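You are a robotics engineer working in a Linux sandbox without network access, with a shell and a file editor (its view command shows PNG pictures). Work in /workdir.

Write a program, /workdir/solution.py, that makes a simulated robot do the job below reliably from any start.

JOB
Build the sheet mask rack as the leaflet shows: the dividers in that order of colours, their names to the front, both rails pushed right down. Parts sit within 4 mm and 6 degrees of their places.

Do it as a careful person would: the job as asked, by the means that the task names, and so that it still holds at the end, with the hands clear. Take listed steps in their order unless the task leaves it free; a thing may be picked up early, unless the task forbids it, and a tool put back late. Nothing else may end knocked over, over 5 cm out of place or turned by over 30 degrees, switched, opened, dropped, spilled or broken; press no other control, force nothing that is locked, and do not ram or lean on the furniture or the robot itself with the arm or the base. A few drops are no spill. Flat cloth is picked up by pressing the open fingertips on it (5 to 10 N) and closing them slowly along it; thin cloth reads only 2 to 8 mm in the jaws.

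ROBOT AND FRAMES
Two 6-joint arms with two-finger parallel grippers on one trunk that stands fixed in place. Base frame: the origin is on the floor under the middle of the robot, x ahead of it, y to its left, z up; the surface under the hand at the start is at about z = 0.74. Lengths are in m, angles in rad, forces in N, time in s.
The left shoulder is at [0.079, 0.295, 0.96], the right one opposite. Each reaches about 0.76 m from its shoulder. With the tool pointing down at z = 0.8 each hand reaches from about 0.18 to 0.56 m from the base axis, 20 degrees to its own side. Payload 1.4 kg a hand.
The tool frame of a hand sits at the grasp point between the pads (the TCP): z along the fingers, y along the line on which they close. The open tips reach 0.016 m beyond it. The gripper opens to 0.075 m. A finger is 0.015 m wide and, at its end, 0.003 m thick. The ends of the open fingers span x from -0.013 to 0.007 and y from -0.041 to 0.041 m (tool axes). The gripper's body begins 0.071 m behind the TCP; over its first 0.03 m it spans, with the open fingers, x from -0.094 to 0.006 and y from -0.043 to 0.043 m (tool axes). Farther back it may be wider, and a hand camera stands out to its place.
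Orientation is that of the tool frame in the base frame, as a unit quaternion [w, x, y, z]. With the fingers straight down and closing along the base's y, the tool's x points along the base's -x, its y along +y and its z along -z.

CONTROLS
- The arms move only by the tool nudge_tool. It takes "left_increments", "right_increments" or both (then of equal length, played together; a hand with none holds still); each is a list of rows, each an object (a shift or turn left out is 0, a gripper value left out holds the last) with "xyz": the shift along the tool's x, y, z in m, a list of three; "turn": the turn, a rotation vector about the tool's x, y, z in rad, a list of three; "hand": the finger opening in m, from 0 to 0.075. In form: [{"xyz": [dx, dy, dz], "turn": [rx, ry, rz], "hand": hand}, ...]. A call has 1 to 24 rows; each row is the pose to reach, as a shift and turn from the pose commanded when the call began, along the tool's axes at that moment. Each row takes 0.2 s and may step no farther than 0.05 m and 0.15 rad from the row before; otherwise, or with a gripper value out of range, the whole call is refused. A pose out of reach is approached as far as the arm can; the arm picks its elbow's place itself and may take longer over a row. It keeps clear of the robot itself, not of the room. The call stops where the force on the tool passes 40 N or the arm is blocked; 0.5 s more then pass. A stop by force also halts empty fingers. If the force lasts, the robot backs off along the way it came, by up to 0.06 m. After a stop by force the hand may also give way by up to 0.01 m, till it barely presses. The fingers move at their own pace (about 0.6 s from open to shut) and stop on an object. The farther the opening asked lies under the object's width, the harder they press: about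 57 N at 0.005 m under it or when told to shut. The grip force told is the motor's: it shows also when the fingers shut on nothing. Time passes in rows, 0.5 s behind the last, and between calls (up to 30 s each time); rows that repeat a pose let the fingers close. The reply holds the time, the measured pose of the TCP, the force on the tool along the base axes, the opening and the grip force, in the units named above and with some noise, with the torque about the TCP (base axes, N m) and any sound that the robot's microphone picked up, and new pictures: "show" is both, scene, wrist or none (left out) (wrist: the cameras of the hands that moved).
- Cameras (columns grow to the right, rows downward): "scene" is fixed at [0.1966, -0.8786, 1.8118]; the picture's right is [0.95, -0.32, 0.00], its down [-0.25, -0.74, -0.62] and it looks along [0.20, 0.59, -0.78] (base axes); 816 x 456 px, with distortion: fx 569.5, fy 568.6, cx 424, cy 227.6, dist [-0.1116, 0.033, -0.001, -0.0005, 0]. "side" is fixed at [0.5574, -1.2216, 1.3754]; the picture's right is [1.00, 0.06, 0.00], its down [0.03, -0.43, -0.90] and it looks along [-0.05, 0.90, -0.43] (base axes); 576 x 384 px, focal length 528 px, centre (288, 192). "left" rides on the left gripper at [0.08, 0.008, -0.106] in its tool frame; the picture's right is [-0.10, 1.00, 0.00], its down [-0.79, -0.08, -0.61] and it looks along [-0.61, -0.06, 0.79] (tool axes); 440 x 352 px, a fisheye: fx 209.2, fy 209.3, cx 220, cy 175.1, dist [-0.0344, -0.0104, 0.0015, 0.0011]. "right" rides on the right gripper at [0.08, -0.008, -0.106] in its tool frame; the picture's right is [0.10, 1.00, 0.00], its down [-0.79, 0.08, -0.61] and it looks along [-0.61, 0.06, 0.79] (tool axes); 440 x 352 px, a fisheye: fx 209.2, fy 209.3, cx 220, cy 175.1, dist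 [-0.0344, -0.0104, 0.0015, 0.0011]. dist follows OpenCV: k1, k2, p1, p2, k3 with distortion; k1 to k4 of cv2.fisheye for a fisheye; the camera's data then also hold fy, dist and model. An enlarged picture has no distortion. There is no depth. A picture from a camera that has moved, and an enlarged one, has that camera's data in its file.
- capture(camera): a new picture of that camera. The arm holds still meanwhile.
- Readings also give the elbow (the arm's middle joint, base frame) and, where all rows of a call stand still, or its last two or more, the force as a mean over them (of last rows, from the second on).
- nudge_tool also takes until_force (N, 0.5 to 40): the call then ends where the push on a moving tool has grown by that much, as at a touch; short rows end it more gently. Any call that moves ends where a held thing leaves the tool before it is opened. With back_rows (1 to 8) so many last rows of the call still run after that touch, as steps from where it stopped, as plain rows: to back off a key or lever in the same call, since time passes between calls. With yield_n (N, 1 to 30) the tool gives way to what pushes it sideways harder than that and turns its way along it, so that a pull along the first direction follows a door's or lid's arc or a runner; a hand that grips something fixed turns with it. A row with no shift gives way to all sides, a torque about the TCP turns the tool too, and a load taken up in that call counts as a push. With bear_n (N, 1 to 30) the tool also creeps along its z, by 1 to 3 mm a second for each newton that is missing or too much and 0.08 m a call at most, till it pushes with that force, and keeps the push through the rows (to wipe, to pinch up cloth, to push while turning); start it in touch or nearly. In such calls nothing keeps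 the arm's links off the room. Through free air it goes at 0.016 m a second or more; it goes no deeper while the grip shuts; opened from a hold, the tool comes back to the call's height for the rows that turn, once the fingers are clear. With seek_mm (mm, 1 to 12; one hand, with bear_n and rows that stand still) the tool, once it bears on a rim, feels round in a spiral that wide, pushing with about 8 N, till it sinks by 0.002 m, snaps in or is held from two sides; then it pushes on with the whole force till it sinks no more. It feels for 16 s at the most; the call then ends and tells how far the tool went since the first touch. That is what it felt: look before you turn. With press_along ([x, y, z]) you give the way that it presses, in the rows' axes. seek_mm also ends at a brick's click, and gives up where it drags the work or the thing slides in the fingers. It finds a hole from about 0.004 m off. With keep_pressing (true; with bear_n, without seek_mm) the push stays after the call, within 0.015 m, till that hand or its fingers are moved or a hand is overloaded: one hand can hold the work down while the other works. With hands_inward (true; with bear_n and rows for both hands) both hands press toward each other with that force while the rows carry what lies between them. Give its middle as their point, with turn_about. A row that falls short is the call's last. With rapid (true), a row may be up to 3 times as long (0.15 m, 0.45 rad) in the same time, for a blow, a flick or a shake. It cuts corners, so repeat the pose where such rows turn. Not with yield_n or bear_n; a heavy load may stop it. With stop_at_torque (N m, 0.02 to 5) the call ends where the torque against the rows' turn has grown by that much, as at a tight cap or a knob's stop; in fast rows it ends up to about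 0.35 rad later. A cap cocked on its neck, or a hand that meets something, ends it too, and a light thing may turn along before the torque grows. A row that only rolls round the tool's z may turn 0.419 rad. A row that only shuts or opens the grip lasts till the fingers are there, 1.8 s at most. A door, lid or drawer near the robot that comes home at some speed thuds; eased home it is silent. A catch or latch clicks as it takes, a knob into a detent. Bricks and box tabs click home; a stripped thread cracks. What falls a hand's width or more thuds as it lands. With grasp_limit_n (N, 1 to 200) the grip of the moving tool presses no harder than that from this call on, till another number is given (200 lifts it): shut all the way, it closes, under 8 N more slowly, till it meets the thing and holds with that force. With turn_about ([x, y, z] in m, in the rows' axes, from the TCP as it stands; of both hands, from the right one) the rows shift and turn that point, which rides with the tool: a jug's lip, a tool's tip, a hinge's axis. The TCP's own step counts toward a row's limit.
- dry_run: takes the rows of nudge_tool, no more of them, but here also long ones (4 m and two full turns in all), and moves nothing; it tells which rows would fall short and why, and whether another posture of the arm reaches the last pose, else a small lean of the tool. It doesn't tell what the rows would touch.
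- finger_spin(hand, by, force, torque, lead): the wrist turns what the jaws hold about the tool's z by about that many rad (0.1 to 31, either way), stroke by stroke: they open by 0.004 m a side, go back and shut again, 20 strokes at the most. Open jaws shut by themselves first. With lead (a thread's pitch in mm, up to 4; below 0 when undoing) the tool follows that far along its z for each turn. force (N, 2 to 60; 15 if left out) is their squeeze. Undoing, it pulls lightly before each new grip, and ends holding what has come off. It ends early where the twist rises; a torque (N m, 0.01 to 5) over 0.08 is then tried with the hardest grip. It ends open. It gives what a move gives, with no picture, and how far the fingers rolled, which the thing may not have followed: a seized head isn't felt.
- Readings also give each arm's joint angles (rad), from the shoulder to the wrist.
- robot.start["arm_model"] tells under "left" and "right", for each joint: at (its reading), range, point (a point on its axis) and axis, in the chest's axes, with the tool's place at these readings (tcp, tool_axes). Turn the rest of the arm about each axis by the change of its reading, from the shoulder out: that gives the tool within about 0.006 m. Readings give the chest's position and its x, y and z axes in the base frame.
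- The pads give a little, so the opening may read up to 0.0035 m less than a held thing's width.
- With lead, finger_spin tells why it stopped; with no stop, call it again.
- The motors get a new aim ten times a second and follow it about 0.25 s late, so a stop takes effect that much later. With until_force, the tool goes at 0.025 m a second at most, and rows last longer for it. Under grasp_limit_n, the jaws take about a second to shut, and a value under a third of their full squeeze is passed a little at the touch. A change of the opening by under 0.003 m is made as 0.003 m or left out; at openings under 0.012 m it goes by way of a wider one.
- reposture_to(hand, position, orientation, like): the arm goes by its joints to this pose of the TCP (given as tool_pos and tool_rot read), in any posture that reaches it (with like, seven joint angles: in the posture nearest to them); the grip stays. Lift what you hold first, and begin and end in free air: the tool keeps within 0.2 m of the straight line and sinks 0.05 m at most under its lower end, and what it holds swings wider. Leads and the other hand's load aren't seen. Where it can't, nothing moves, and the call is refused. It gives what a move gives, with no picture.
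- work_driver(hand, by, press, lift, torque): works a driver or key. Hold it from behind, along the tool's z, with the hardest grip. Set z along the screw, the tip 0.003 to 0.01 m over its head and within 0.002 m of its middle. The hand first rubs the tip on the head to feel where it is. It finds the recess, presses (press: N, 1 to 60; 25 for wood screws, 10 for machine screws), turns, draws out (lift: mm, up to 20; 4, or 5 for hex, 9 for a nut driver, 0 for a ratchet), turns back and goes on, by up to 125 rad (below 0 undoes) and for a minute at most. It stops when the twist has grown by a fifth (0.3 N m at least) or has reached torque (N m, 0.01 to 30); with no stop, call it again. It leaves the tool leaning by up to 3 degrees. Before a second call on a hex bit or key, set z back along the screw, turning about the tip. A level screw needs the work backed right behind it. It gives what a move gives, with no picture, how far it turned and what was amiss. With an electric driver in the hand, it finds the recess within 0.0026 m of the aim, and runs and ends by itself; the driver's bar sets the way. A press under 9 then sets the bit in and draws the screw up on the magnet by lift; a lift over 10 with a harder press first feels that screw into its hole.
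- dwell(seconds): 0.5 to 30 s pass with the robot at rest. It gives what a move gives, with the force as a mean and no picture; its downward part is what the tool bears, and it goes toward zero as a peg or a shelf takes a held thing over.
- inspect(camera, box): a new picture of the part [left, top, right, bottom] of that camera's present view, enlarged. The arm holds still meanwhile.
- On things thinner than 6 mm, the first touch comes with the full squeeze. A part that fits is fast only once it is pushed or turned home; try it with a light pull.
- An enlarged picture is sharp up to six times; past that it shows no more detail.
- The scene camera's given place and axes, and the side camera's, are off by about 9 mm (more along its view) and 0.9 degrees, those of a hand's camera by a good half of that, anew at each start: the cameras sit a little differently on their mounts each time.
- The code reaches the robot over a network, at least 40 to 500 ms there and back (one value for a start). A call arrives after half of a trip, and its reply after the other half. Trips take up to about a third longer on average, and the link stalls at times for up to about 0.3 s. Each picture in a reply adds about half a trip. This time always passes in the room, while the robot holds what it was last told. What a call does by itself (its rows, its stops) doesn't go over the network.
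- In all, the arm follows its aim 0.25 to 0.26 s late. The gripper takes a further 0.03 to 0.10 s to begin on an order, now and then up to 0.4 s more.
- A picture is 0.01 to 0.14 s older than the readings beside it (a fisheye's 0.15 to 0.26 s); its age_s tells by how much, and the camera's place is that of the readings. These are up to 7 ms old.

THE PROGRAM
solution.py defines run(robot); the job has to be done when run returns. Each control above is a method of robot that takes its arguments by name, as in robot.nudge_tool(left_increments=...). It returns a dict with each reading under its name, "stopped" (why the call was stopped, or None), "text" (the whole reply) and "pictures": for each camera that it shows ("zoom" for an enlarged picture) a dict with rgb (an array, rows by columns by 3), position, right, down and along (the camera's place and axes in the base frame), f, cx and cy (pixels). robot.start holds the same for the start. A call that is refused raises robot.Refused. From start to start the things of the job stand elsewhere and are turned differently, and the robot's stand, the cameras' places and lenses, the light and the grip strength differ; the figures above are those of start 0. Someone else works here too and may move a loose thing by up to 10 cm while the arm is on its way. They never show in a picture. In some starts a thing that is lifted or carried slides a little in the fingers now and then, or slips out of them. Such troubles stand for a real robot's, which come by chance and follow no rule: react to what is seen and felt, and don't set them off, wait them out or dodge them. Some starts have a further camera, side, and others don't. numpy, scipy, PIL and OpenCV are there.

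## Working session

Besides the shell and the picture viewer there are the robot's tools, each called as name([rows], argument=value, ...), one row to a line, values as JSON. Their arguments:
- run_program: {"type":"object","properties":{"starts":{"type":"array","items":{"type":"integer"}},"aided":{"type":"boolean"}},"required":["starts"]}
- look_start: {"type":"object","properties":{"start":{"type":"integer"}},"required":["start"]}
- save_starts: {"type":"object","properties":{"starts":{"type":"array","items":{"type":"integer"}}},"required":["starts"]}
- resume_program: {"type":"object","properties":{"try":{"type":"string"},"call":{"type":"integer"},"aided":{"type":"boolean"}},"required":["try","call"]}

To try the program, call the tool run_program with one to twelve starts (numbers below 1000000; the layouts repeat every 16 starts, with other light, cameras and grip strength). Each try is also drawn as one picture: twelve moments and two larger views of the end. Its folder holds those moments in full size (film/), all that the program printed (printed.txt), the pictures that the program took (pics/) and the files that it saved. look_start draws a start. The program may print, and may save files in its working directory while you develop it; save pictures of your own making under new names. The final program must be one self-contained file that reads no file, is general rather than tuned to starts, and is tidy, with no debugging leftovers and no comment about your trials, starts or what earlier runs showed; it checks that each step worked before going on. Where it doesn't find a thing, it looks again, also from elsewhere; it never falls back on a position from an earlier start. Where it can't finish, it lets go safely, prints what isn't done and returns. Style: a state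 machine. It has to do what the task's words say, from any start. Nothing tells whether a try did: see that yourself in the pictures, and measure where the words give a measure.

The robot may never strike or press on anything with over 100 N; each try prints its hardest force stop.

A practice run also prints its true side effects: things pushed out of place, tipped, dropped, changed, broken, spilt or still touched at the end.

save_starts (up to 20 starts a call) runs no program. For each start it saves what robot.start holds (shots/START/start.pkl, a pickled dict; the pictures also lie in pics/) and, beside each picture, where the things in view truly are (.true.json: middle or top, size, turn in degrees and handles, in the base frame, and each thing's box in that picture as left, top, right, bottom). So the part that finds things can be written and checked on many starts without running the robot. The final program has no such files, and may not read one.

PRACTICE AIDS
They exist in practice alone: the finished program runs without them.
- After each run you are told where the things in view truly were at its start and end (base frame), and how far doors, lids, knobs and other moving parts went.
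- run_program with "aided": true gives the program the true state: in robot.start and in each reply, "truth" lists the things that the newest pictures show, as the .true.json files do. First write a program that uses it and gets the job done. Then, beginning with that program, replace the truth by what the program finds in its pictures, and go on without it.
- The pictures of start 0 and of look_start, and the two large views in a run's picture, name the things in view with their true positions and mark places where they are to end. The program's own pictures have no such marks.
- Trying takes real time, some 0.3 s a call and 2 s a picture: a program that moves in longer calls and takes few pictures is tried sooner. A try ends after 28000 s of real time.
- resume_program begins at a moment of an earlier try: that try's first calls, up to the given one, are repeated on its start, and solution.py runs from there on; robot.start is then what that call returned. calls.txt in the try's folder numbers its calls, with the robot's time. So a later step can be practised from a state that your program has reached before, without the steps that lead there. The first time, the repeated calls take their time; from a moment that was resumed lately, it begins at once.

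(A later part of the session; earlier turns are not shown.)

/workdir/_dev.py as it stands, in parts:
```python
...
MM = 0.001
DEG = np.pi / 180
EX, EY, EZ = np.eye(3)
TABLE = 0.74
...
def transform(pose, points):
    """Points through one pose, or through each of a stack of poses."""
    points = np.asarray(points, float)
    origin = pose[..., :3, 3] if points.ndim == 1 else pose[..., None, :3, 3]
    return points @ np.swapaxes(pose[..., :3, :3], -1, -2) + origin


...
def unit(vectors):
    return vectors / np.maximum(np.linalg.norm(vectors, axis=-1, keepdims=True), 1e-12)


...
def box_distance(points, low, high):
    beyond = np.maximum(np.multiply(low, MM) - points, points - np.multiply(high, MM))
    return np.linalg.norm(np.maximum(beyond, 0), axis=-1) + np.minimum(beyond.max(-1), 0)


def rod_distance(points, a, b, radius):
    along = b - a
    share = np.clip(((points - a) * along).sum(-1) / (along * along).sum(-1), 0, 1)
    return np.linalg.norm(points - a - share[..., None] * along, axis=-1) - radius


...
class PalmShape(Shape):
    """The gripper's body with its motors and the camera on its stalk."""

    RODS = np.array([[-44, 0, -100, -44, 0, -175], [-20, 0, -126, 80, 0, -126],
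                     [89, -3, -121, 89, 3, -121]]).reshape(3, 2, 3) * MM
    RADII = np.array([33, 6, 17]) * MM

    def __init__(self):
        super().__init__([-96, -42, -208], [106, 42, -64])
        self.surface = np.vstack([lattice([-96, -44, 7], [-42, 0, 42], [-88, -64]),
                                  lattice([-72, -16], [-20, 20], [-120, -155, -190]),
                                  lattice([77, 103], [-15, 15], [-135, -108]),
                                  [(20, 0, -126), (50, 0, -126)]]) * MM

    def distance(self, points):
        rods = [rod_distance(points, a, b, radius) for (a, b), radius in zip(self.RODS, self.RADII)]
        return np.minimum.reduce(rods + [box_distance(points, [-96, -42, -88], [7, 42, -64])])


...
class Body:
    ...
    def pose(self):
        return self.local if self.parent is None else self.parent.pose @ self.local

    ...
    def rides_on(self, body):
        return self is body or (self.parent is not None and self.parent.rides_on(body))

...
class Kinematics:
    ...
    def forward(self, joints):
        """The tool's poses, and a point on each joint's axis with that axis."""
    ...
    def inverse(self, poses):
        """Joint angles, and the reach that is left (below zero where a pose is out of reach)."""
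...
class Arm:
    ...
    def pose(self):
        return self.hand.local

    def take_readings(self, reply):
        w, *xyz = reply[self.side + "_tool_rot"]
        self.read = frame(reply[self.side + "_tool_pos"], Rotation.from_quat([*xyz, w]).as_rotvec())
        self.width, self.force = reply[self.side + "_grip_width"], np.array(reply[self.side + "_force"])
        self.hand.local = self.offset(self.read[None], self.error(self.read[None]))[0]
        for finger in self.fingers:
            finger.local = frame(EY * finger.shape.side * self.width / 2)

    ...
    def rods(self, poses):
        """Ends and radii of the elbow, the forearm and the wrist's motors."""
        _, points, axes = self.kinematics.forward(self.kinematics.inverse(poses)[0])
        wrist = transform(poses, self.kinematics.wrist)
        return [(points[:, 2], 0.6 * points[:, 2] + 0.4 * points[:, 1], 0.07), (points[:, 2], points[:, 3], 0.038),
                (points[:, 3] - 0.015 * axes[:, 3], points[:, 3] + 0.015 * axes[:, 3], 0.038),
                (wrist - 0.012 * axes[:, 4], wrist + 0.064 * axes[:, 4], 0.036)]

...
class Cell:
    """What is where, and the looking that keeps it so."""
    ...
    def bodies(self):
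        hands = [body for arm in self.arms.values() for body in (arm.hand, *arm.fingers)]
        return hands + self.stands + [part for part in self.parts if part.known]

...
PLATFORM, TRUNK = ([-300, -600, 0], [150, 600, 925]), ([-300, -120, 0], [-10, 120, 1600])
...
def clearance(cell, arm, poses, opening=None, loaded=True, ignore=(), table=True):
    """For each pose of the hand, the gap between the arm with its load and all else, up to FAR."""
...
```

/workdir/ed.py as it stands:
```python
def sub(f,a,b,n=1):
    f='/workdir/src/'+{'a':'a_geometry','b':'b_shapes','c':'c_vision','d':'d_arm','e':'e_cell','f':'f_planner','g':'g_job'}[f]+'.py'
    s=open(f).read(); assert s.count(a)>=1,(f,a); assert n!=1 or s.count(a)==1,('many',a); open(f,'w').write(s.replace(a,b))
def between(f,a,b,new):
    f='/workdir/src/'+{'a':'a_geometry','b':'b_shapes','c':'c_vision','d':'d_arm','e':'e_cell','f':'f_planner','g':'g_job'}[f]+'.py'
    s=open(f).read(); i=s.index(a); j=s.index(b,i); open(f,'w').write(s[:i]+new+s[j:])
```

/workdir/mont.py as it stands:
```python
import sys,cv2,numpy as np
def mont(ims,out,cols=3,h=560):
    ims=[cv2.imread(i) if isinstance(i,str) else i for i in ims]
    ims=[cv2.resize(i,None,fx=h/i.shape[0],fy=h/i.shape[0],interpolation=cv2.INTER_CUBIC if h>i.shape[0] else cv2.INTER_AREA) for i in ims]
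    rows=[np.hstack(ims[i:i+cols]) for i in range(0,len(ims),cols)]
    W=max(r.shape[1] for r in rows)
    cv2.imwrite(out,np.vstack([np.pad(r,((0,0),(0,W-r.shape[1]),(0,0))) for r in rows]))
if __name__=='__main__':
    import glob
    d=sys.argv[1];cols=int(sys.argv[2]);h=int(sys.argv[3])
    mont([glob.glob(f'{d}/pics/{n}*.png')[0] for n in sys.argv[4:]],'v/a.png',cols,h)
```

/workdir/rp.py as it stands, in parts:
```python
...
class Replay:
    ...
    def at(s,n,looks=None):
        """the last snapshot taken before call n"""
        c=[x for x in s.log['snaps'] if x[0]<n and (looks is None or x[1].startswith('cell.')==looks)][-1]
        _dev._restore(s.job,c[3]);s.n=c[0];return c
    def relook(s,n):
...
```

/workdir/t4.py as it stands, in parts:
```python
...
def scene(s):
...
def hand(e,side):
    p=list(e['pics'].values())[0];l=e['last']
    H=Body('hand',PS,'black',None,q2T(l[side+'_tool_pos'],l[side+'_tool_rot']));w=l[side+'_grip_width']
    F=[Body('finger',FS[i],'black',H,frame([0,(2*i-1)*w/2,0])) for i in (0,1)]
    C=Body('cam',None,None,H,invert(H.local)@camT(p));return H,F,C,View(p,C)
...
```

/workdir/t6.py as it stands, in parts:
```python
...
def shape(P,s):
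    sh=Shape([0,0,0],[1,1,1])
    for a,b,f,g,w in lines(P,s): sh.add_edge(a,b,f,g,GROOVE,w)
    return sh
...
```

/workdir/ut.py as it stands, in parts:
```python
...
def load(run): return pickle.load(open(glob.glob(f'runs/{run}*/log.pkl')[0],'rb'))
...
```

```bash
cd /workdir && cat > t33.py <<'E'
from rp import *
R=Replay('024_start71')
for n in (151,155,159,179,198):
    R.relook(n);c=R.cell;arm=c.arms['right']
    k={151:152,155:156,159:160,179:180,198:199}[n]
    arm.take_readings(R.log['calls'][k][2])
    P=arm.pose[None]
    print('call',k,'tcp',P[0,:3,3]*1e3,'z axis',P[0,:3,2],'x axis',P[0,:3,0])
    q,_=arm.kinematics.inverse(P);_,pts,ax=arm.kinematics.forward(q)
    print(' q',q[0],'\n pts',pts[0]*1e3 if n==151 else '')
    for a,b,r in arm.rods(P):
        a,b=a[0],b[0]
        ds={body.name:rod_distance(transform(body.pose,body.shape.surface),a,b,r).min()*1e3 for body in c.bodies() if not body.rides_on(arm.hand)}
        m=sorted(ds,key=ds.get)[:2]
        print('  rod',a*1e3,b*1e3,r,[(x,round(ds[x])) for x in m],'table',round((min(a[2],b[2])-r-TABLE)*1e3),'platform',round((box_distance(np.linspace(a,b,9),*PLATFORM).min()-r)*1e3))
    pts=transform(arm.pose,arm.hand.shape.surface)
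    print('  palm low',pts[:,2].min()*1e3, 'clear',clearance(c,arm,P)*1e3)
print({b.name:b.pose[:3,3]*1e3 for b in c.bodies()})
for t in R.log['start']['truth']: print(t)
E
python3 t33.py 2>&1 | cut -c1-260; grep -n "leant\|blocked" runs/024_start71/printed.txt | head
```

```text
call 152 tcp [ 394.96 -217.98  820.97] z axis [ 0.02  0.83 -0.56] x axis [-0.07  0.56  0.83]
 q [-0.24  0.79  1.91  0.73  0.63  1.13] 
 pts [[  59.98 -299.82  919.  ]
 [  79.46 -304.51  959.9 ]
 [ 262.15 -348.57 1145.37]
 [ 415.54 -385.53  948.65]
 [ 431.06 -389.28  866.22]
 [ 395.18 -351.31  858.04]]
  rod [ 262.15 -348.57 1145.37] [ 189.07 -330.95 1071.18] 0.07 [('left hand', 140), ('left finger', 214)] table 261 platform 81
  rod [ 262.15 -348.57 1145.37] [ 415.54 -385.53  948.65] 0.038 [('pomegranate divider', 87), ('aloe divider', 88)] table 171 platform 186
  rod [ 412.03 -400.12  948.65] [ 419.06 -370.95  948.65] 0.038 [('pomegranate divider', 86), ('aloe divider', 87)] table 171 platform 225
  rod [ 405.52 -382.97  874.33] [ 334.91 -365.95  896.7 ] 0.036 [('pomegranate divider', 26), ('aloe divider', 51)] table 98 platform 149
  palm low 774.7628002076875 clear [7.25]
call 156 tcp [ 391.15 -217.97  818.22] z axis [ 0.02  0.83 -0.56] x axis [-0.05  0.56  0.83]
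 q [-0.24  0.79  1.94  0.71  0.63  1.14] 
 pts 
  rod [ 261.3  -349.06 1146.09] [ 188.56 -331.27 1071.61] 0.07 [('left hand', 141), ('left finger', 215)] table 262 platform 82
  rod [ 261.3  -349.06 1146.09] [ 410.48 -385.53  946.05] 0.038 [('pomegranate divider', 86), ('aloe divider', 89)] table 168 platform 184
  rod [ 406.91 -400.1   946.05] [ 414.04 -370.96  946.05] 0.038 [('pomegranate divider', 85), ('aloe divider', 88)] table 168 platform 220
  rod [ 400.48 -382.94  871.73] [ 329.92 -365.68  894.08] 0.036 [('pomegranate divider', 27), ('aloe divider', 55)] table 96 platform 144
  palm low 772.632699493318 clear [5.79]
call 160 tcp [ 388.95 -219.41  819.43] z axis [ 0.04  0.82 -0.57] x axis [-0.07  0.57  0.82]
 q [-0.24  0.77  1.96  0.69  0.63  1.13] 
 pts 
  rod [ 257.75 -349.34 1149.43] [ 186.42 -331.48 1073.62] 0.07 [('left hand', 144), ('left finger', 217)] table 264 platform 83
  rod [ 257.75 -349.34 1149.43] [ 405.84 -386.39  948.7 ] 0.038 [('pomegranate divider', 89), ('aloe divider', 93)] table 171 platform 182
  rod [ 402.2  -400.94  948.7 ] [ 409.48 -371.84  948.7 ] 0.038 [('pomegranate divider', 89), ('aloe divider', 92)] table 171 platform 215
  rod [ 397.06 -384.05  874.21] [ 326.24 -366.32  895.35] 0.036 [('pomegranate divider', 31), ('aloe divider', 59)] table 98 platform 140
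  palm low 773.7403246602155 clear [5.75]
call 180 tcp [ 372.95 -218.12  826.72] z axis [-0.02  0.86 -0.51] x axis [-0.01  0.51  0.86]
 q [-0.26  0.8   1.95  0.83  0.59  1.06] 
 pts 
  rod [ 262.98 -353.83 1143.23] [ 189.52 -334.28 1069.9 ] 0.07 [('left hand', 147), ('left finger', 220)] table 260 platform 80
  rod [ 262.98 -353.83 1143.23] [ 406.86 -392.08  939.68] 0.038 [('pomegranate divider', 80), ('aloe divider', 86)] table 162 platform 181
  rod [ 403.01 -406.58  939.68] [ 410.72 -377.59  939.68] 0.038 [('pomegranate divider', 80), ('aloe divider', 84)] table 162 platform 215
  rod [ 386.75 -386.6   867.6 ] [ 320.36 -368.94  900.11] 0.036 [('pomegranate divider', 34), ('right rail', 65)] table 92 platform 134
  palm low 776.0257269919367 clear [9.75]
call 199 tcp [ 371.58 -218.64  828.9 ] z axis [-0.01  0.9  -0.44] x axis [-0.01  0.44  0.9 ]
 q [-0.27  0.85  1.92  0.89  0.53  0.98] 
 pts 
  rod [ 270.9  -358.64 1133.52] [ 194.25 -337.27 1064.07] 0.07 [('left hand', 109), ('left finger', 193)] table 254 platform 76
  rod [ 270.9  -358.64 1133.52] [ 409.82 -397.36  926.64] 0.038 [('pomegranate divider', 66), ('aloe divider', 74)] table 149 platform 179
  rod [ 405.79 -411.81  926.64] [ 413.85 -382.92  926.64] 0.038 [('pomegranate divider', 66), ('aloe divider', 72)] table 149 platform 218
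  rod [ 384.26 -390.1   856.47] [ 320.82 -372.41  894.4 ] 0.036 [('pomegranate divider', 30), ('right rail', 54)] table 80 platform 135
  palm low 770.6050567420169 clear [14.25]
{'right hand': array([ 371.58, -218.64,  828.9 ]), 'right finger': array([ 373.18, -218.62,  828.9 ]), 'left hand': array([ 279.42, -132.86,  962.5 ]), 'left finger': array([285.41, -95.89, 960.69]), 'base': array([ 465.89, -154.47,  740.  ]), 'right tray': ar
{'name': 'grooved base', 'centre': [0.493, -0.158, 0.751], 'size': [0.18, 0.208, 0.023], 'yaw': -91.0, 'tilt': 0, 'foot_top_z': [0.74, 0.763]}
{'name': 'back plate', 'centre': [0.589, -0.417, 0.811], 'size': [0.158, 0.004, 0.135], 'yaw': -75.0, 'tilt': 3, 'foot_top_z': [0.744, 0.879]}
{'name': 'olive divider', 'centre': [0.522, 0.094, 0.801], 'size': [0.158, 0.004, 0.115], 'yaw': -99.0, 'tilt': 2, 'foot_top_z': [0.744, 0.859]}
{'name': 'cucumber divider', 'centre': [0.54, -0.429, 0.801], 'size': [0.158, 0.004, 0.115], 'yaw': -75.0, 'tilt': 2, 'foot_top_z': [0.744, 0.859]}
{'name': 'blueberry divider', 'centre': [0.478, 0.101, 0.801], 'size': [0.158, 0.004, 0.115], 'yaw': -99.0, 'tilt': 2, 'foot_top_z': [0.744, 0.859]}
{'name': 'pomegranate divider', 'centre': [0.455, -0.451, 0.795], 'size': [0.158, 0.004, 0.103], 'yaw': -75.0, 'tilt': 0, 'foot_top_z': [0.744, 0.847]}
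{'name': 'honey divider', 'centre': [0.569, 0.087, 0.795], 'size': [0.158, 0.004, 0.103], 'yaw': -99.0, 'tilt': 0, 'foot_top_z': [0.744, 0.847]}
{'name': 'aloe divider', 'centre': [0.498, -0.44, 0.795], 'size': [0.158, 0.004, 0.103], 'yaw': -75.0, 'tilt': 0, 'foot_top_z': [0.744, 0.847]}
{'name': 'notched rail', 'centre': [0.374, 0.116, 0.755], 'size': [0.012, 0.194, 0.023], 'yaw': -9.0, 'tilt': 0, 'foot_top_z': [0.744, 0.767]}
{'name': 'notched rail', 'centre': [0.395, -0.467, 0.755], 'size': [0.012, 0.194, 0.023], 'yaw': 15.0, 'tilt': 0, 'foot_top_z': [0.744, 0.767]}
{'name': 'left file tray', 'centre': [0.465, 0.103, 0.75], 'size': [0.23, 0.28, 0.02], 'yaw': -99.0, 'tilt': 0, 'foot_top_z': [0.74, 0.76]}
{'name': 'right file tray', 'centre': [0.484, -0.444, 0.75], 'size': [0.23, 0.28, 0.02], 'yaw': -75.0, 'tilt': 0, 'foot_top_z': [0.74, 0.76]}
1:   call 161 STOP stopped in row 2 (right hand): the arm was blocked (forearm on something outside  
2:align: the right arm was stopped: stopped in row 2 (right hand): the arm was blocked (forearm on something outside); the commanded
3:   call 180 STOP stopped in row 5 (right hand): the arm was blocked; the commanded pose is now th  
4:align: the right arm was stopped: stopped in row 5 (right hand): the arm was blocked; the commanded pose is now the measured one
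5:   call 199 STOP stopped in row 4 (right hand): the arm was blocked; the commanded pose is now th  
6:align: the right arm was stopped: stopped in row 4 (right hand): the arm was blocked; the commanded pose is now the measured one
```

```bash
cd /workdir && cat > t34.py <<'E'
from rp import *
import pickle
S=pickle.load(open('shots/0/start.pkl','rb'))
class Rb:
    start=S
    class Refused(Exception):pass
c=Cell(Rb)
ims=[]
for cam in ('side','scene'):
    p=S['pictures'][cam];s=4
    Rm=np.array([p['right'],p['down'],p['along']]);pos=np.array(p['position'])
    def pj(x):
        l=(np.atleast_2d(x)-pos)@Rm.T
        if 'dist' in p and p['dist'] is not None:
            K=np.array([[p['f'],0,p['cx']],[0,p.get('fy',p['f']),p['cy']],[0,0,1]])
            return cv2.projectPoints(l,np.zeros(3),np.zeros(3),K,np.array(p['dist'],float))[0][:,0],l[:,2]
        return l[:,:2]/l[:,2:]*p['f']+[p['cx'],p['cy']],l[:,2]
    im=cv2.resize(np.clip(p['rgb'][:,:,::-1]*2.2,0,255).astype(np.uint8),None,fx=s,fy=s,interpolation=cv2.INTER_CUBIC)
    arm=c.arms['right']
    _,pts,ax=arm.kinematics.forward(arm.kinematics.inverse(arm.pose[None])[0])
    print(pts[0]*1e3,ax[0],transform(arm.pose,arm.kinematics.wrist)*1e3)
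    for a,b,r in arm.rods(arm.pose[None]):
        for x in np.linspace(a[0],b[0],4):
            u,d=pj(x);cv2.circle(im,tuple((u[0]*s).astype(int)),int(r/d[0]*p['f']*s),(0,255,0),1)
    for x in pts[0]:
        u,d=pj(x);cv2.circle(im,tuple((u[0]*s).astype(int)),4,(0,0,255),-1)
    u,_=pj(transform(arm.pose,arm.kinematics.wrist));u=(u[0]*s).astype(int)
    x0,y0=max(u[0]-450,0),max(u[1]-400,0)
    ims.append(im[y0:y0+900,x0:x0+900])
mont(ims,'/workdir/v/a.png',2,800)
E
python3 t34.py
```

```text
[[  59.78 -299.92  919.1 ]
 [  77.07 -309.94  960.  ]
 [  98.85 -322.48 1222.76]
 [ 316.56 -448.36 1203.56]
 [ 350.89 -468.25 1129.72]
 [ 316.67 -448.92 1094.26]] [[ 0.    0.    1.  ]
 [ 0.5   0.87  0.  ]
 [ 0.5   0.87  0.  ]
 [ 0.5   0.87  0.  ]
 [-0.87  0.5  -0.  ]
 [-0.   -0.01 -1.  ]] [ 316.79 -448.44 1129.59]
[[  59.78 -299.92  919.1 ]
 [  77.07 -309.94  960.  ]
 [  98.85 -322.48 1222.76]
 [ 316.56 -448.36 1203.56]
 [ 350.89 -468.25 1129.72]
 [ 316.67 -448.92 1094.26]] [[ 0.    0.    1.  ]
 [ 0.5   0.87  0.  ]
 [ 0.5   0.87  0.  ]
 [ 0.5   0.87  0.  ]
 [-0.87  0.5  -0.  ]
 [-0.   -0.01 -1.  ]] [ 316.79 -448.44 1129.59]
```

View /workdir/v/a.png

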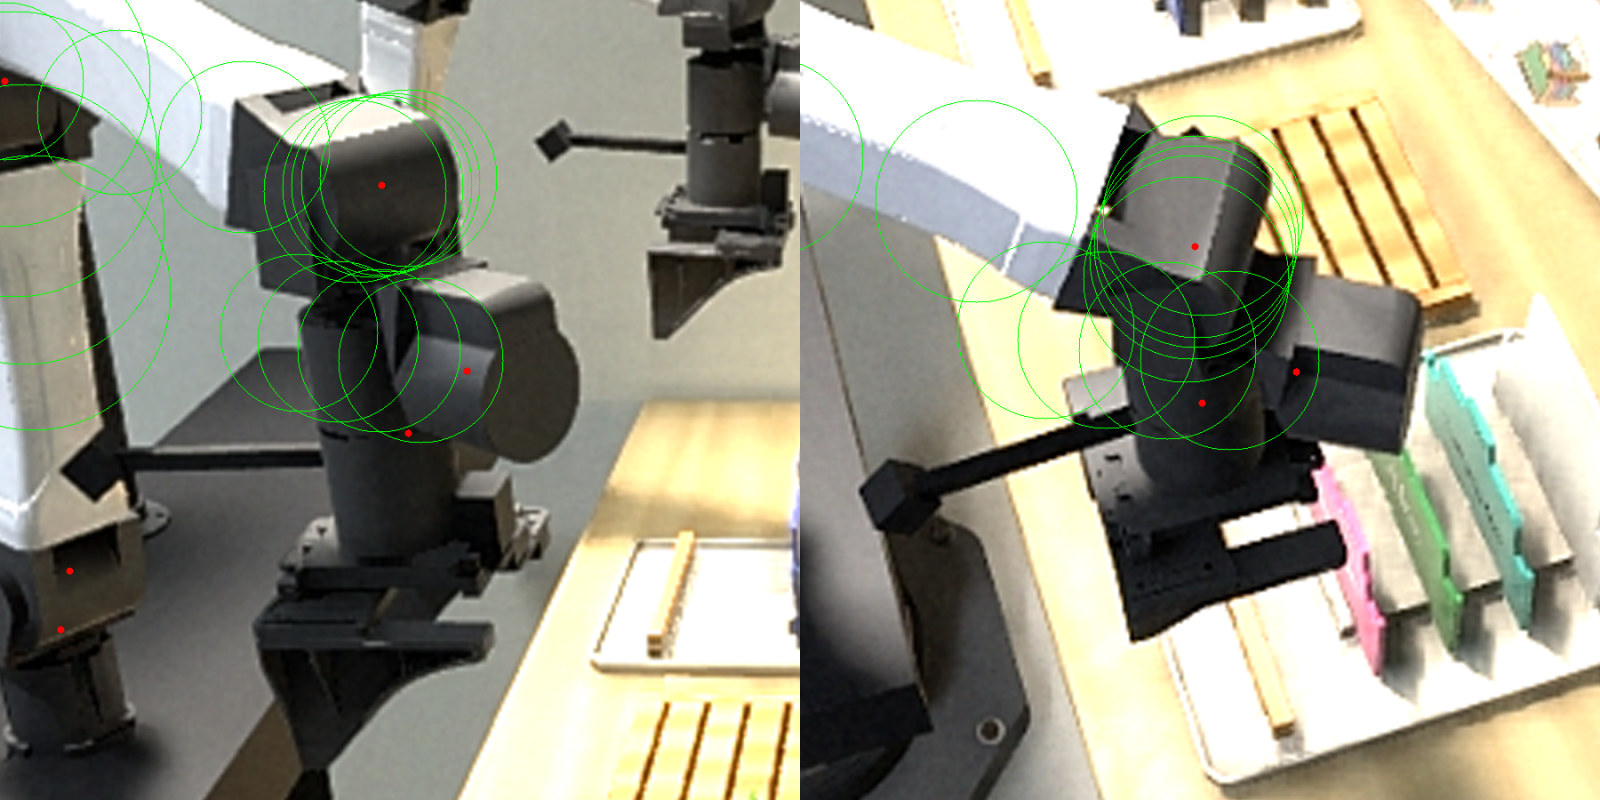

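```bash
cd /workdir && python3 - <<'E'
from ed import *
sub('d','''        return [(points[:, 2], 0.6 * points[:, 2] + 0.4 * points[:, 1], 0.07), (points[:, 2], points[:, 3], 0.038),
                (points[:, 3] - 0.015 * axes[:, 3], points[:, 3] + 0.015 * axes[:, 3], 0.038),
                (wrist - 0.012 * axes[:, 4], wrist + 0.064 * axes[:, 4], 0.036)]''',
'''        elbow, end = points[:, 2], points[:, 3]
        upward = unit(np.cross(end - elbow, axes[:, 2]))
        return [(elbow, 0.6 * elbow + 0.4 * points[:, 1], 0.07),
                (elbow + 0.03 * upward, end, 0.045),
                (end - 0.015 * axes[:, 3], end + 0.015 * axes[:, 3], 0.038),
                (wrist, wrist - 0.069 * axes[:, 4], 0.038)]''')
E
python3 t33.py 2>&1 | grep "call\|rod" | awk 'NR%5==1||NR%5==0' | cut -c1-200
sed -i 's/;s=4/;s=3/; s/x0,y0=max(u\[0\]-450,0),max(u\[1\]-400,0)/x0,y0=max(u[0]-620,0),max(u[1]-400,0)/; s/np.linspace(a\[0\],b\[0\],4)/np.linspace(a[0],b[0],6)/' t34.py; python3 t34.py >/dev/null
```

```text
call 152 tcp [ 394.96 -217.98  820.97] z axis [ 0.02  0.83 -0.56] x axis [-0.07  0.56  0.83]
  rod [ 394.37 -380.29  877.86] [ 458.48 -395.74  857.55] 0.038 [('aloe divider', -6), ('pomegranate divider', -5)] table 80 platform 206
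call 156 tcp [ 391.15 -217.97  818.22] z axis [ 0.02  0.83 -0.56] x axis [-0.05  0.56  0.83]
  rod [ 389.34 -380.22  875.26] [ 453.4  -395.88  854.96] 0.038 [('pomegranate divider', -9), ('aloe divider', -3)] table 77 platform 201
call 160 tcp [ 388.95 -219.41  819.43] z axis [ 0.04  0.82 -0.57] x axis [-0.07  0.57  0.82]
  rod [ 385.88 -381.25  877.55] [ 450.17 -397.35  858.35] 0.038 [('pomegranate divider', -7), ('aloe divider', 2)] table 80 platform 198
call 180 tcp [ 372.95 -218.12  826.72] z axis [-0.02  0.86 -0.51] x axis [-0.01  0.51  0.86]
  rod [ 376.27 -383.81  872.73] [ 436.54 -399.84  843.21] 0.038 [('pomegranate divider', -21), ('aloe divider', 13)] table 65 platform 188
call 199 tcp [ 371.58 -218.64  828.9 ] z axis [-0.01  0.9  -0.44] x axis [-0.01  0.44  0.9 ]
  rod [ 374.24 -387.31  862.46] [ 431.84 -403.37  828.02] 0.038 [('pomegranate divider', -26), ('aloe divider', 19)] table 50 platform 186
```

View /workdir/v/a.png

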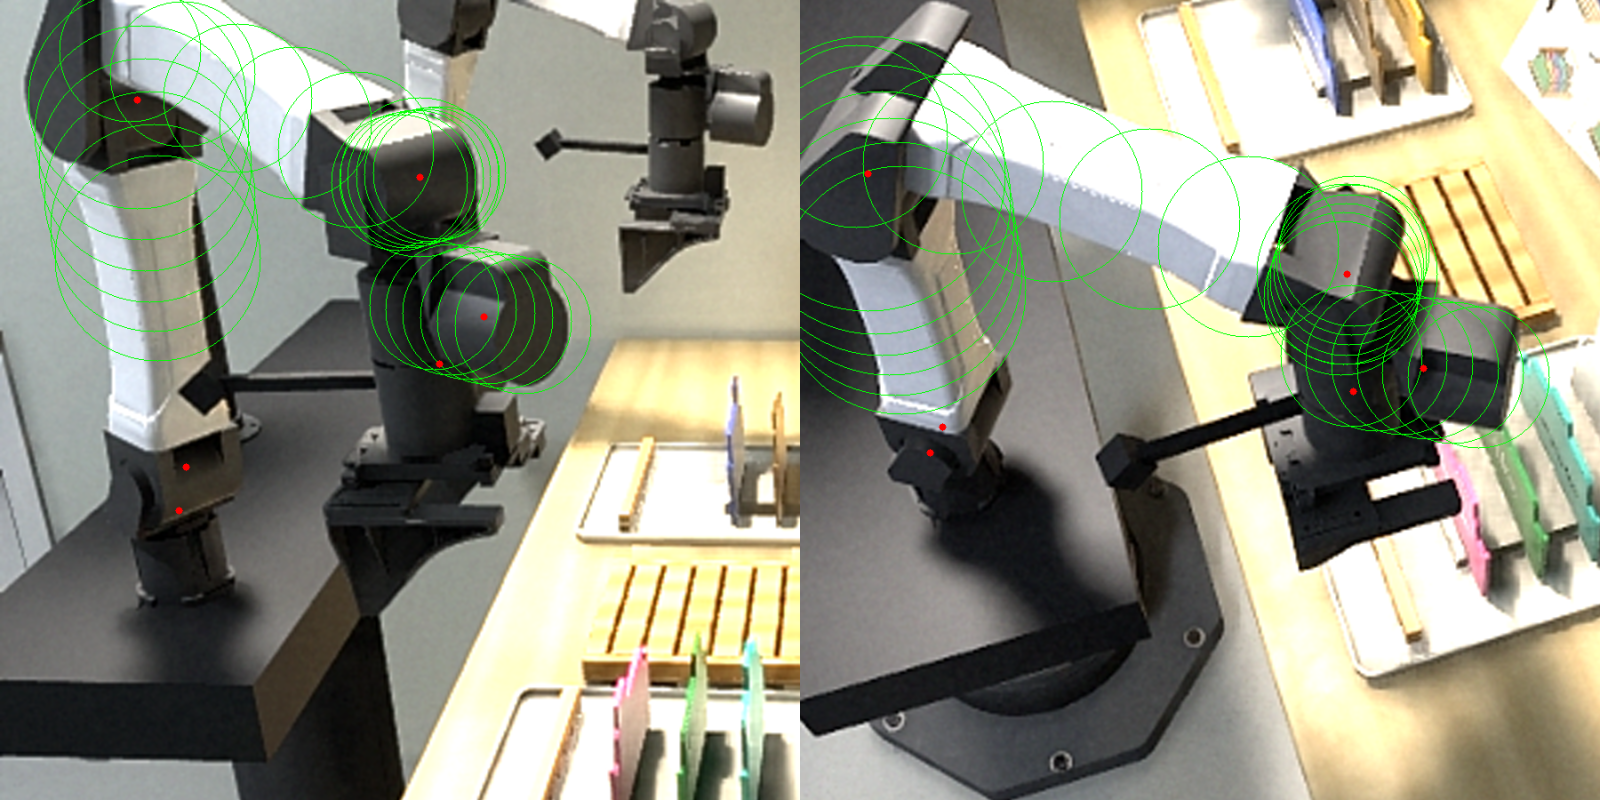

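```bash
cd /workdir && cat > t35.py <<'E'
from rp import *
import pickle
ims=[]
for k in (0,2,7,12,13,14):
    S=pickle.load(open(f'shots/{k}/start.pkl','rb'))
    p=S['pictures']['scene'];s=1
    Rm=np.array([p['right'],p['down'],p['along']]);pos=np.array(p['position'])
    def pj(x):
        l=(np.atleast_2d(x)-pos)@Rm.T
        K=np.array([[p['f'],0,p['cx']],[0,p.get('fy',p['f']),p['cy']],[0,0,1]])
        return cv2.projectPoints(l,np.zeros(3),np.zeros(3),K,np.array(p['dist'],float))[0][:,0]
    im=np.ascontiguousarray(np.clip(p['rgb'][:,:,::-1]*1.3,0,255).astype(np.uint8))
    for x in (0.6,0.7,0.8,0.9):
        u=pj(np.c_[np.full(20,x),np.linspace(-0.6,0.3,20),np.full(20,0.74)])
        cv2.polylines(im,[u.astype(np.int32)],False,(0,0,255),1)
    for y in (-0.4,-0.2,0,0.2):
        u=pj(np.c_[np.linspace(0.6,0.9,5),np.full(5,y),np.full(5,0.74)])
        cv2.polylines(im,[u.astype(np.int32)],False,(255,0,0),1)
    ims.append(im[:,250:])
mont(ims,'/workdir/v/a.png',3,500)
E
python3 t35.py
```

```text
(no output)
```

View /workdir/v/a.png

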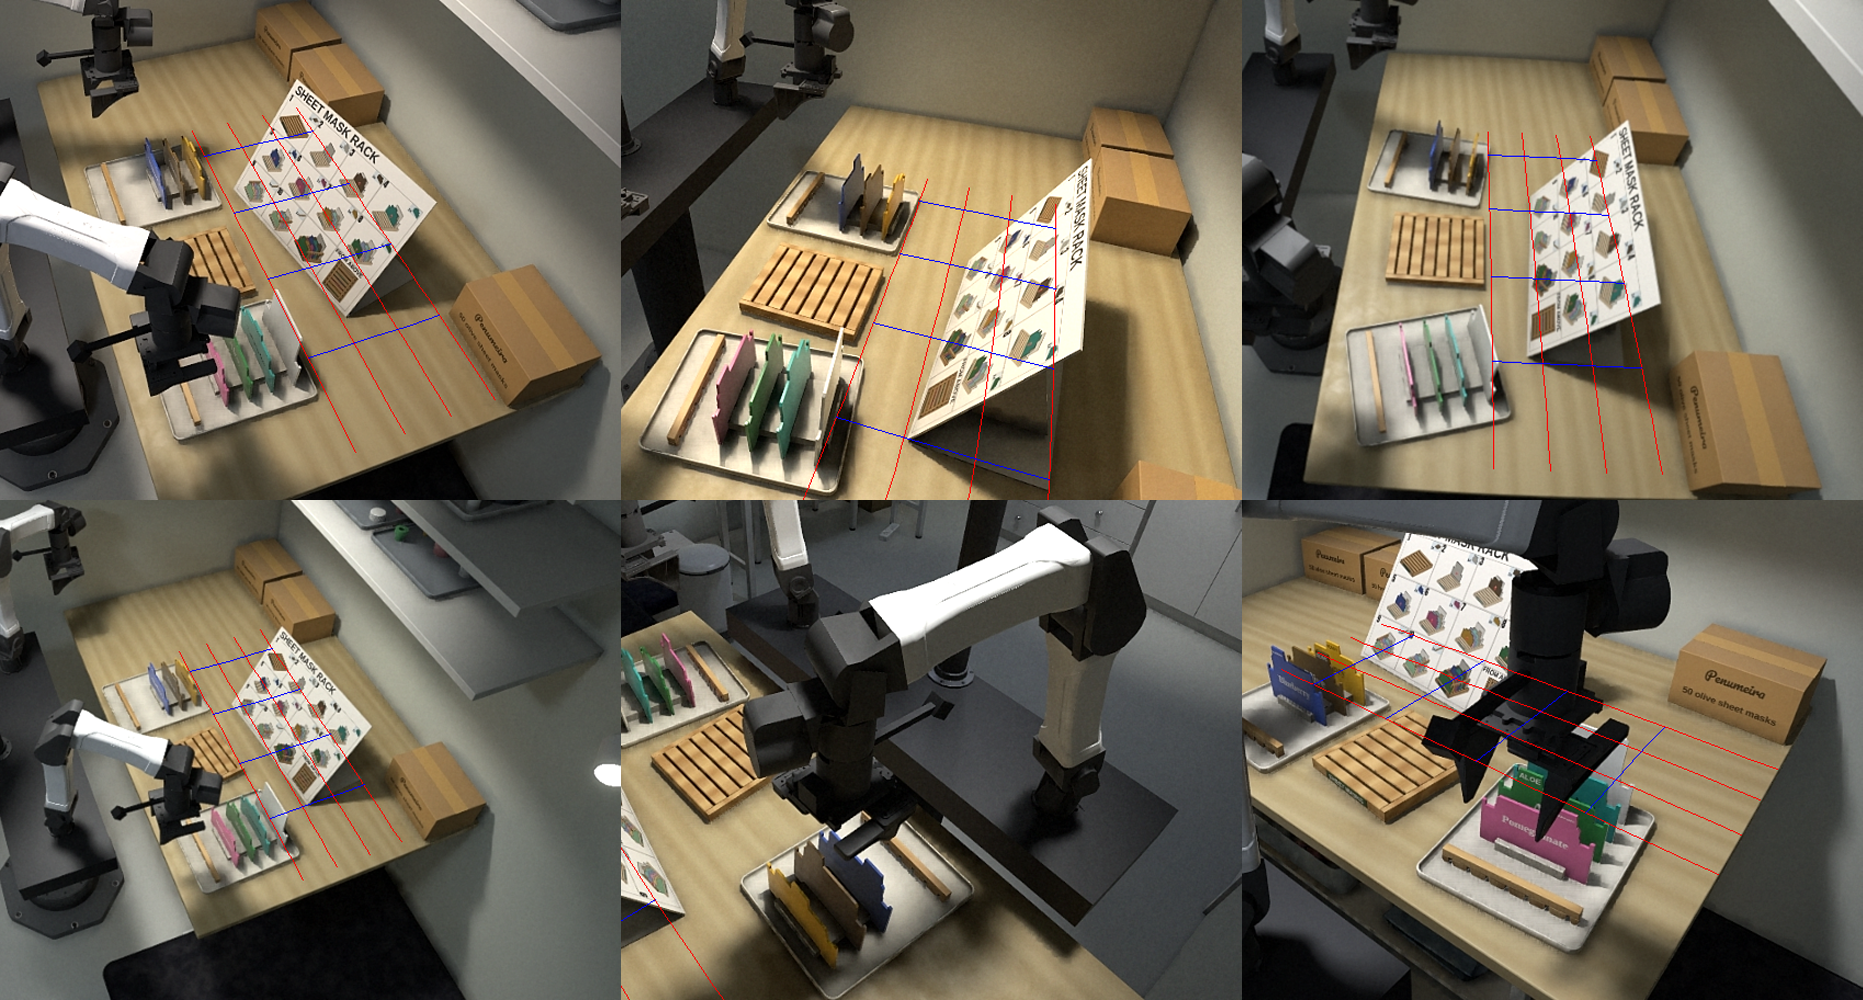

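```bash
cd /workdir && python3 - <<'E'
from ed import *
sub('b','''    RODS = np.array([[-44, 0, -100, -44, 0, -175], [-20, 0, -126, 80, 0, -126],
                     [89, -3, -121, 89, 3, -121]]).reshape(3, 2, 3) * MM
    RADII = np.array([33, 6, 17]) * MM''','''    RODS = np.array([[-44, 0, -100, -44, 0, -175], [-82, 0, -90, -82, 0, -106],
                     [-20, 0, -126, 80, 0, -126], [89, -3, -121, 89, 3, -121]]).reshape(4, 2, 3) * MM
    RADII = np.array([33, 14, 6, 17]) * MM''')
E
cat > t36.py <<'E'
from rp import *
for d in sorted(glob.glob('runs/02[34]*')):
    R=Replay(os.path.basename(d));c=R.cell
    bx=[t for t in R.log['start']['truth'] if t['name']=='grooved base'][0]['centre'][0]
    worst=(-1,);low=[]
    for n,(name,kw,r) in R.log['calls'].items():
        if name!='nudge_tool' or n<40: continue
        side=list(kw)[0].split('_')[0];arm=c.arms[side]
        R.at(n);arm.take_readings(r)
        P=arm.pose[None];pts=transform(arm.pose,arm.hand.shape.surface)
        m=(pts[:,0]-0.6*(pts[:,2]-.74)).max()
        others=[b for b in c.bodies() if not b.rides_on(arm.hand) and b in c.parts+c.stands and not isinstance(getattr(b.parent,'shape',None),PalmShape)]
        for a,b,rad in arm.rods(P):
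            for e in (a[0],b[0]): m=max(m,e[0]-0.6*(e[2]-.74)+rad*1.17)
        g=min((rod_distance(transform(o.pose,o.shape.surface),a[0],b[0],rad).min(),o.name) for o in others)
        if g[0]<0.015: low.append((n,round(g[0]*1e3),g[1][:5]))
        worst=max(worst,(m-bx,n))
    print(d,'leaflet reach %.3f at %d'%worst,low[:8])
E
python3 t36.py
```

```text
runs/023_start27 leaflet reach 0.055 at 242 []
runs/023_start29 leaflet reach 0.076 at 88 []
runs/023_start30 leaflet reach 0.071 at 111 []
runs/023_start32 leaflet reach 0.072 at 97 []
runs/023_start38 leaflet reach 0.074 at 153 []
runs/023_start44 leaflet reach 0.088 at 46 []
runs/024_start29 leaflet reach 0.078 at 81 []
runs/024_start37 leaflet reach 0.086 at 119 []
runs/024_start45 leaflet reach 0.089 at 75 []
runs/024_start49 leaflet reach 0.071 at 289 []
runs/024_start50 leaflet reach 0.104 at 373 [(222, 12, 'aloe '), (223, 11, 'aloe ')]
runs/024_start63 leaflet reach 0.122 at 283 []
runs/024_start67 leaflet reach 0.070 at 119 []
runs/024_start68 leaflet reach 0.081 at 268 [(287, 14, 'aloe '), (288, 14, 'aloe '), (291, 14, 'aloe '), (292, 15, 'aloe '), (295, 3, 'aloe '), (298, 1, 'aloe '), (299, -1, 'aloe ')]
runs/024_start71 leaflet reach 0.072 at 113 [(152, -8, 'aloe '), (153, -10, 'pomeg'), (156, -13, 'pomeg'), (157, -14, 'pomeg'), (160, -12, 'pomeg'), (161, -5, 'pomeg'), (180, -13, 'pomeg'), (181, 10, 'pomeg')]
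runs/024_start72 leaflet reach 0.085 at 104 []
runs/024_start73 leaflet reach 0.138 at 292 []
runs/024_start74 leaflet reach 0.102 at 167 [(156, 10, 'cucum'), (157, 8, 'cucum'), (160, 1, 'cucum'), (163, 4, 'cucum'), (166, 4, 'cucum'), (167, 6, 'cucum'), (168, 2, 'cucum'), (169, 3, 'cucum')]
```

```bash
cd /workdir && cat > t37.py <<'E'
from rp import *
import pickle,json
ims=[]
for k in range(16):
    S=pickle.load(open(f'shots/{k}/start.pkl','rb'))
    T={t['name']:t for t in json.load(open(glob.glob(f'shots/{k}/pics/*scene.true.json')[0]))['things']} if 0 else None
    p=S['pictures']['scene']
    Rm=np.array([p['right'],p['down'],p['along']]);pos=np.array(p['position'])
    xs=np.arange(0.85,0.3,-0.002);ys=np.arange(0.3,-0.6,-0.002)
    X,Y=np.meshgrid(xs,ys,indexing='ij')
    l=(np.c_[X.ravel(),Y.ravel(),np.full(X.size,.74)]-pos)@Rm.T
    K=np.array([[p['f'],0,p['cx']],[0,p.get('fy',p['f']),p['cy']],[0,0,1]])
    u=cv2.projectPoints(l,np.zeros(3),np.zeros(3),K,np.array(p['dist'],float))[0][:,0].reshape(*X.shape,2).astype(np.float32)
    im=cv2.remap(np.ascontiguousarray(p['rgb'][:,:,::-1]),u,None,cv2.INTER_LINEAR)
    for x in (0.6,0.65,0.7):
        r=int((0.85-x)/.002);im[r,::3]=(0,0,255)
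    cv2.putText(im,str(k),(5,20),0,.7,(0,255,0),2)
    ims.append(im)
mont(ims,'/workdir/v/a.png',4,275)
E
python3 t37.py
```

```text
(no output)
```

View /workdir/v/a.png

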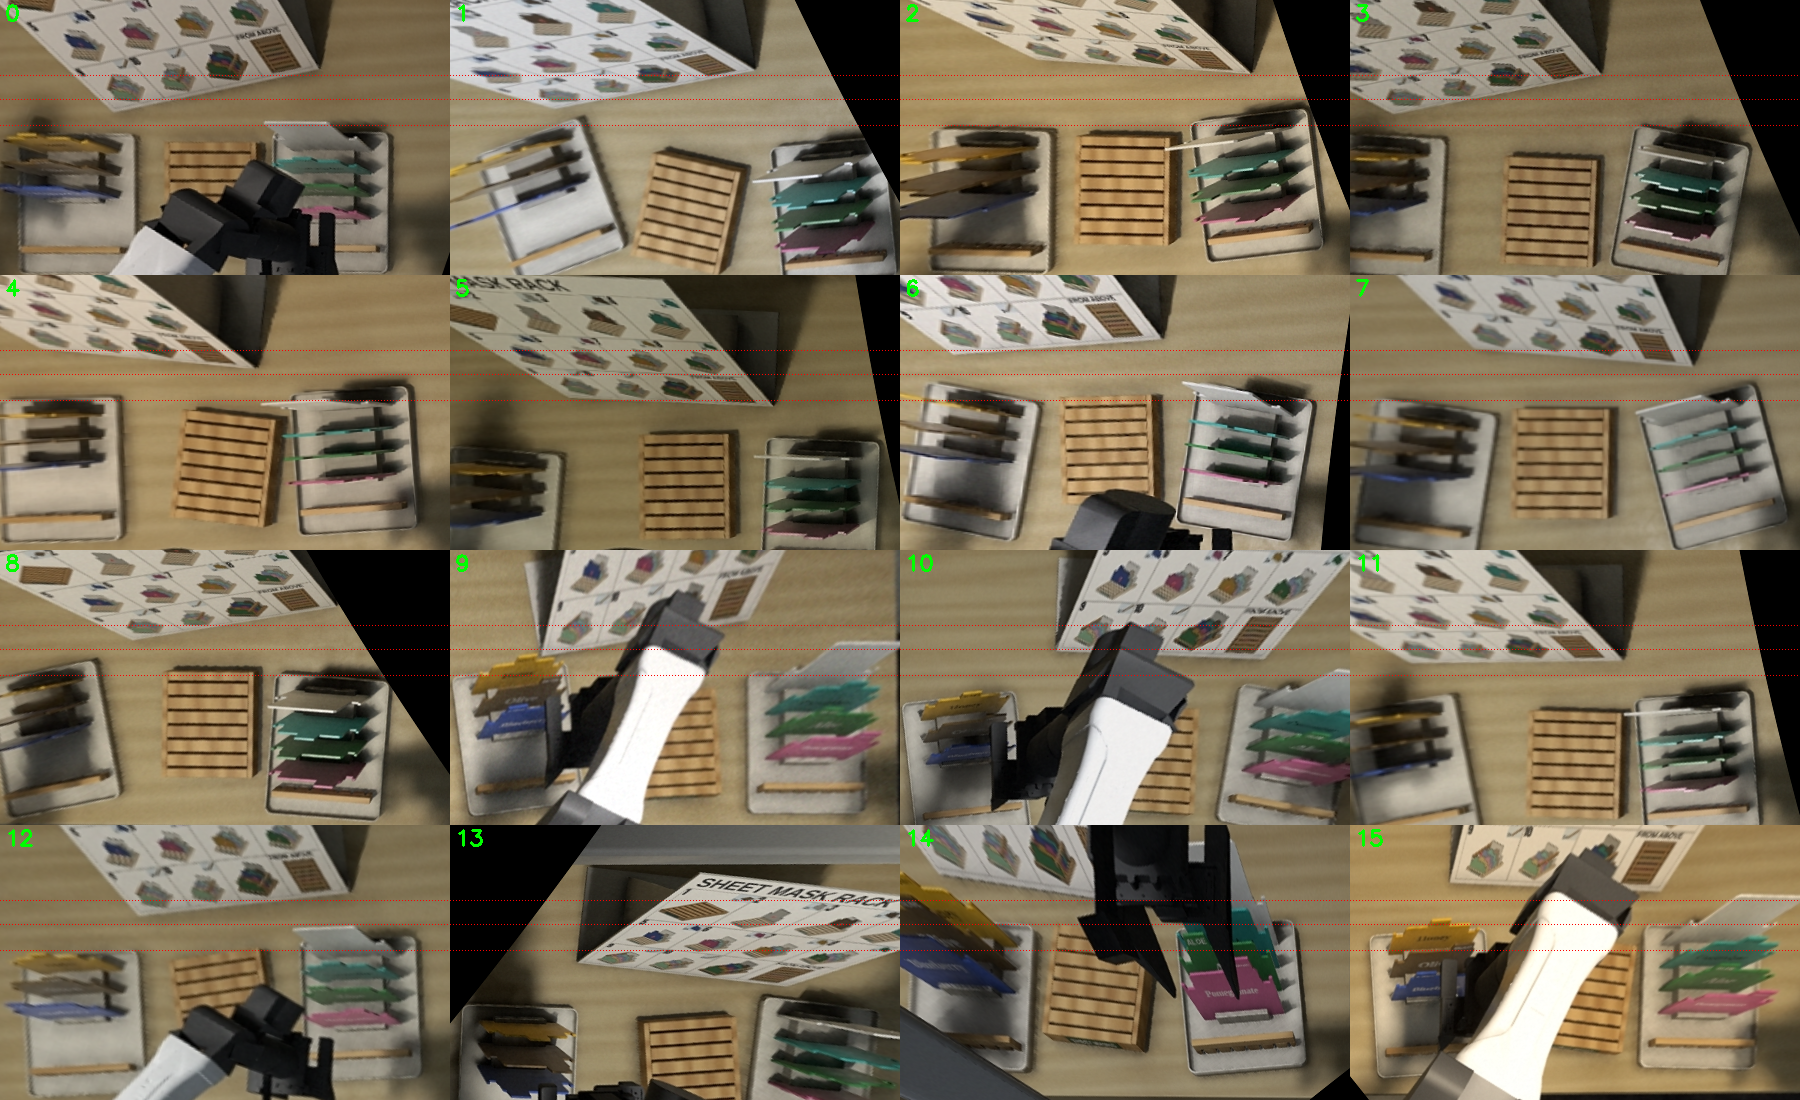

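```bash
cd /workdir && cat > t38.py <<'E'
from rp import *
import pickle
S=pickle.load(open('shots/0/start.pkl','rb'))
ims=[]
for cam in ('scene','side'):
    p=S['pictures'][cam]
    Rm=np.array([p['right'],p['down'],p['along']]);pos=np.array(p['position'])
    K=np.array([[p['f'],0,p['cx']],[0,p.get('fy',p['f']),p['cy']],[0,0,1]])
    pj=lambda x:cv2.projectPoints((x-pos)@Rm.T,np.zeros(3),np.zeros(3),K,np.array(p.get('dist') or [0,0,0,0],float))[0][:,0]
    im=cv2.resize(p['rgb'][:,:,::-1],None,fx=2,fy=2)
    foot=np.array([0.712,-0.335,0.74]);back=unit(np.array([0.98,0.2,0]))
    for a,col in((20,(0,0,255)),(30,(0,255,0)),(40,(255,0,0))):
        u=pj(np.array([foot,foot+0.33*(np.sin(a*DEG)*back+np.cos(a*DEG)*EZ)]))*2
        cv2.polylines(im,[u.astype(np.int32)],False,col,1)
    ims.append(im[:,-1000:])
mont(ims,'/workdir/v/a.png',2,600)
E
python3 t38.py
```

```text
Traceback (most recent call last):
  File "/workdir/t38.py", line 13, in <module>
    u=pj(np.array([foot,foot+0.33*(np.sin(a*DEG)*back+np.cos(a*DEG)*EZ)]))*2
      ~~^^^^^^^^^^^^^^^^^^^^^^^^^^^^^^^^^^^^^^^^^^^^^^^^^^^^^^^^^^^^^^^^^^
  File "/workdir/t38.py", line 9, in <lambda>
    pj=lambda x:cv2.projectPoints((x-pos)@Rm.T,np.zeros(3),np.zeros(3),K,np.array(p.get('dist') or [0,0,0,0],float))[0][:,0]
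                                                                                  ^^^^^^^^^^^^^^^^^^^^^^^^^^
ValueError: The truth value of an array with more than one element is ambiguous. Use a.any() or a.all()
```

```bash
cd /workdir && sed -i "s/p.get('dist') or \[0,0,0,0\]/p.get('dist',[0,0,0,0])/" t38.py && python3 t38.py
```

```text
(no output)
```

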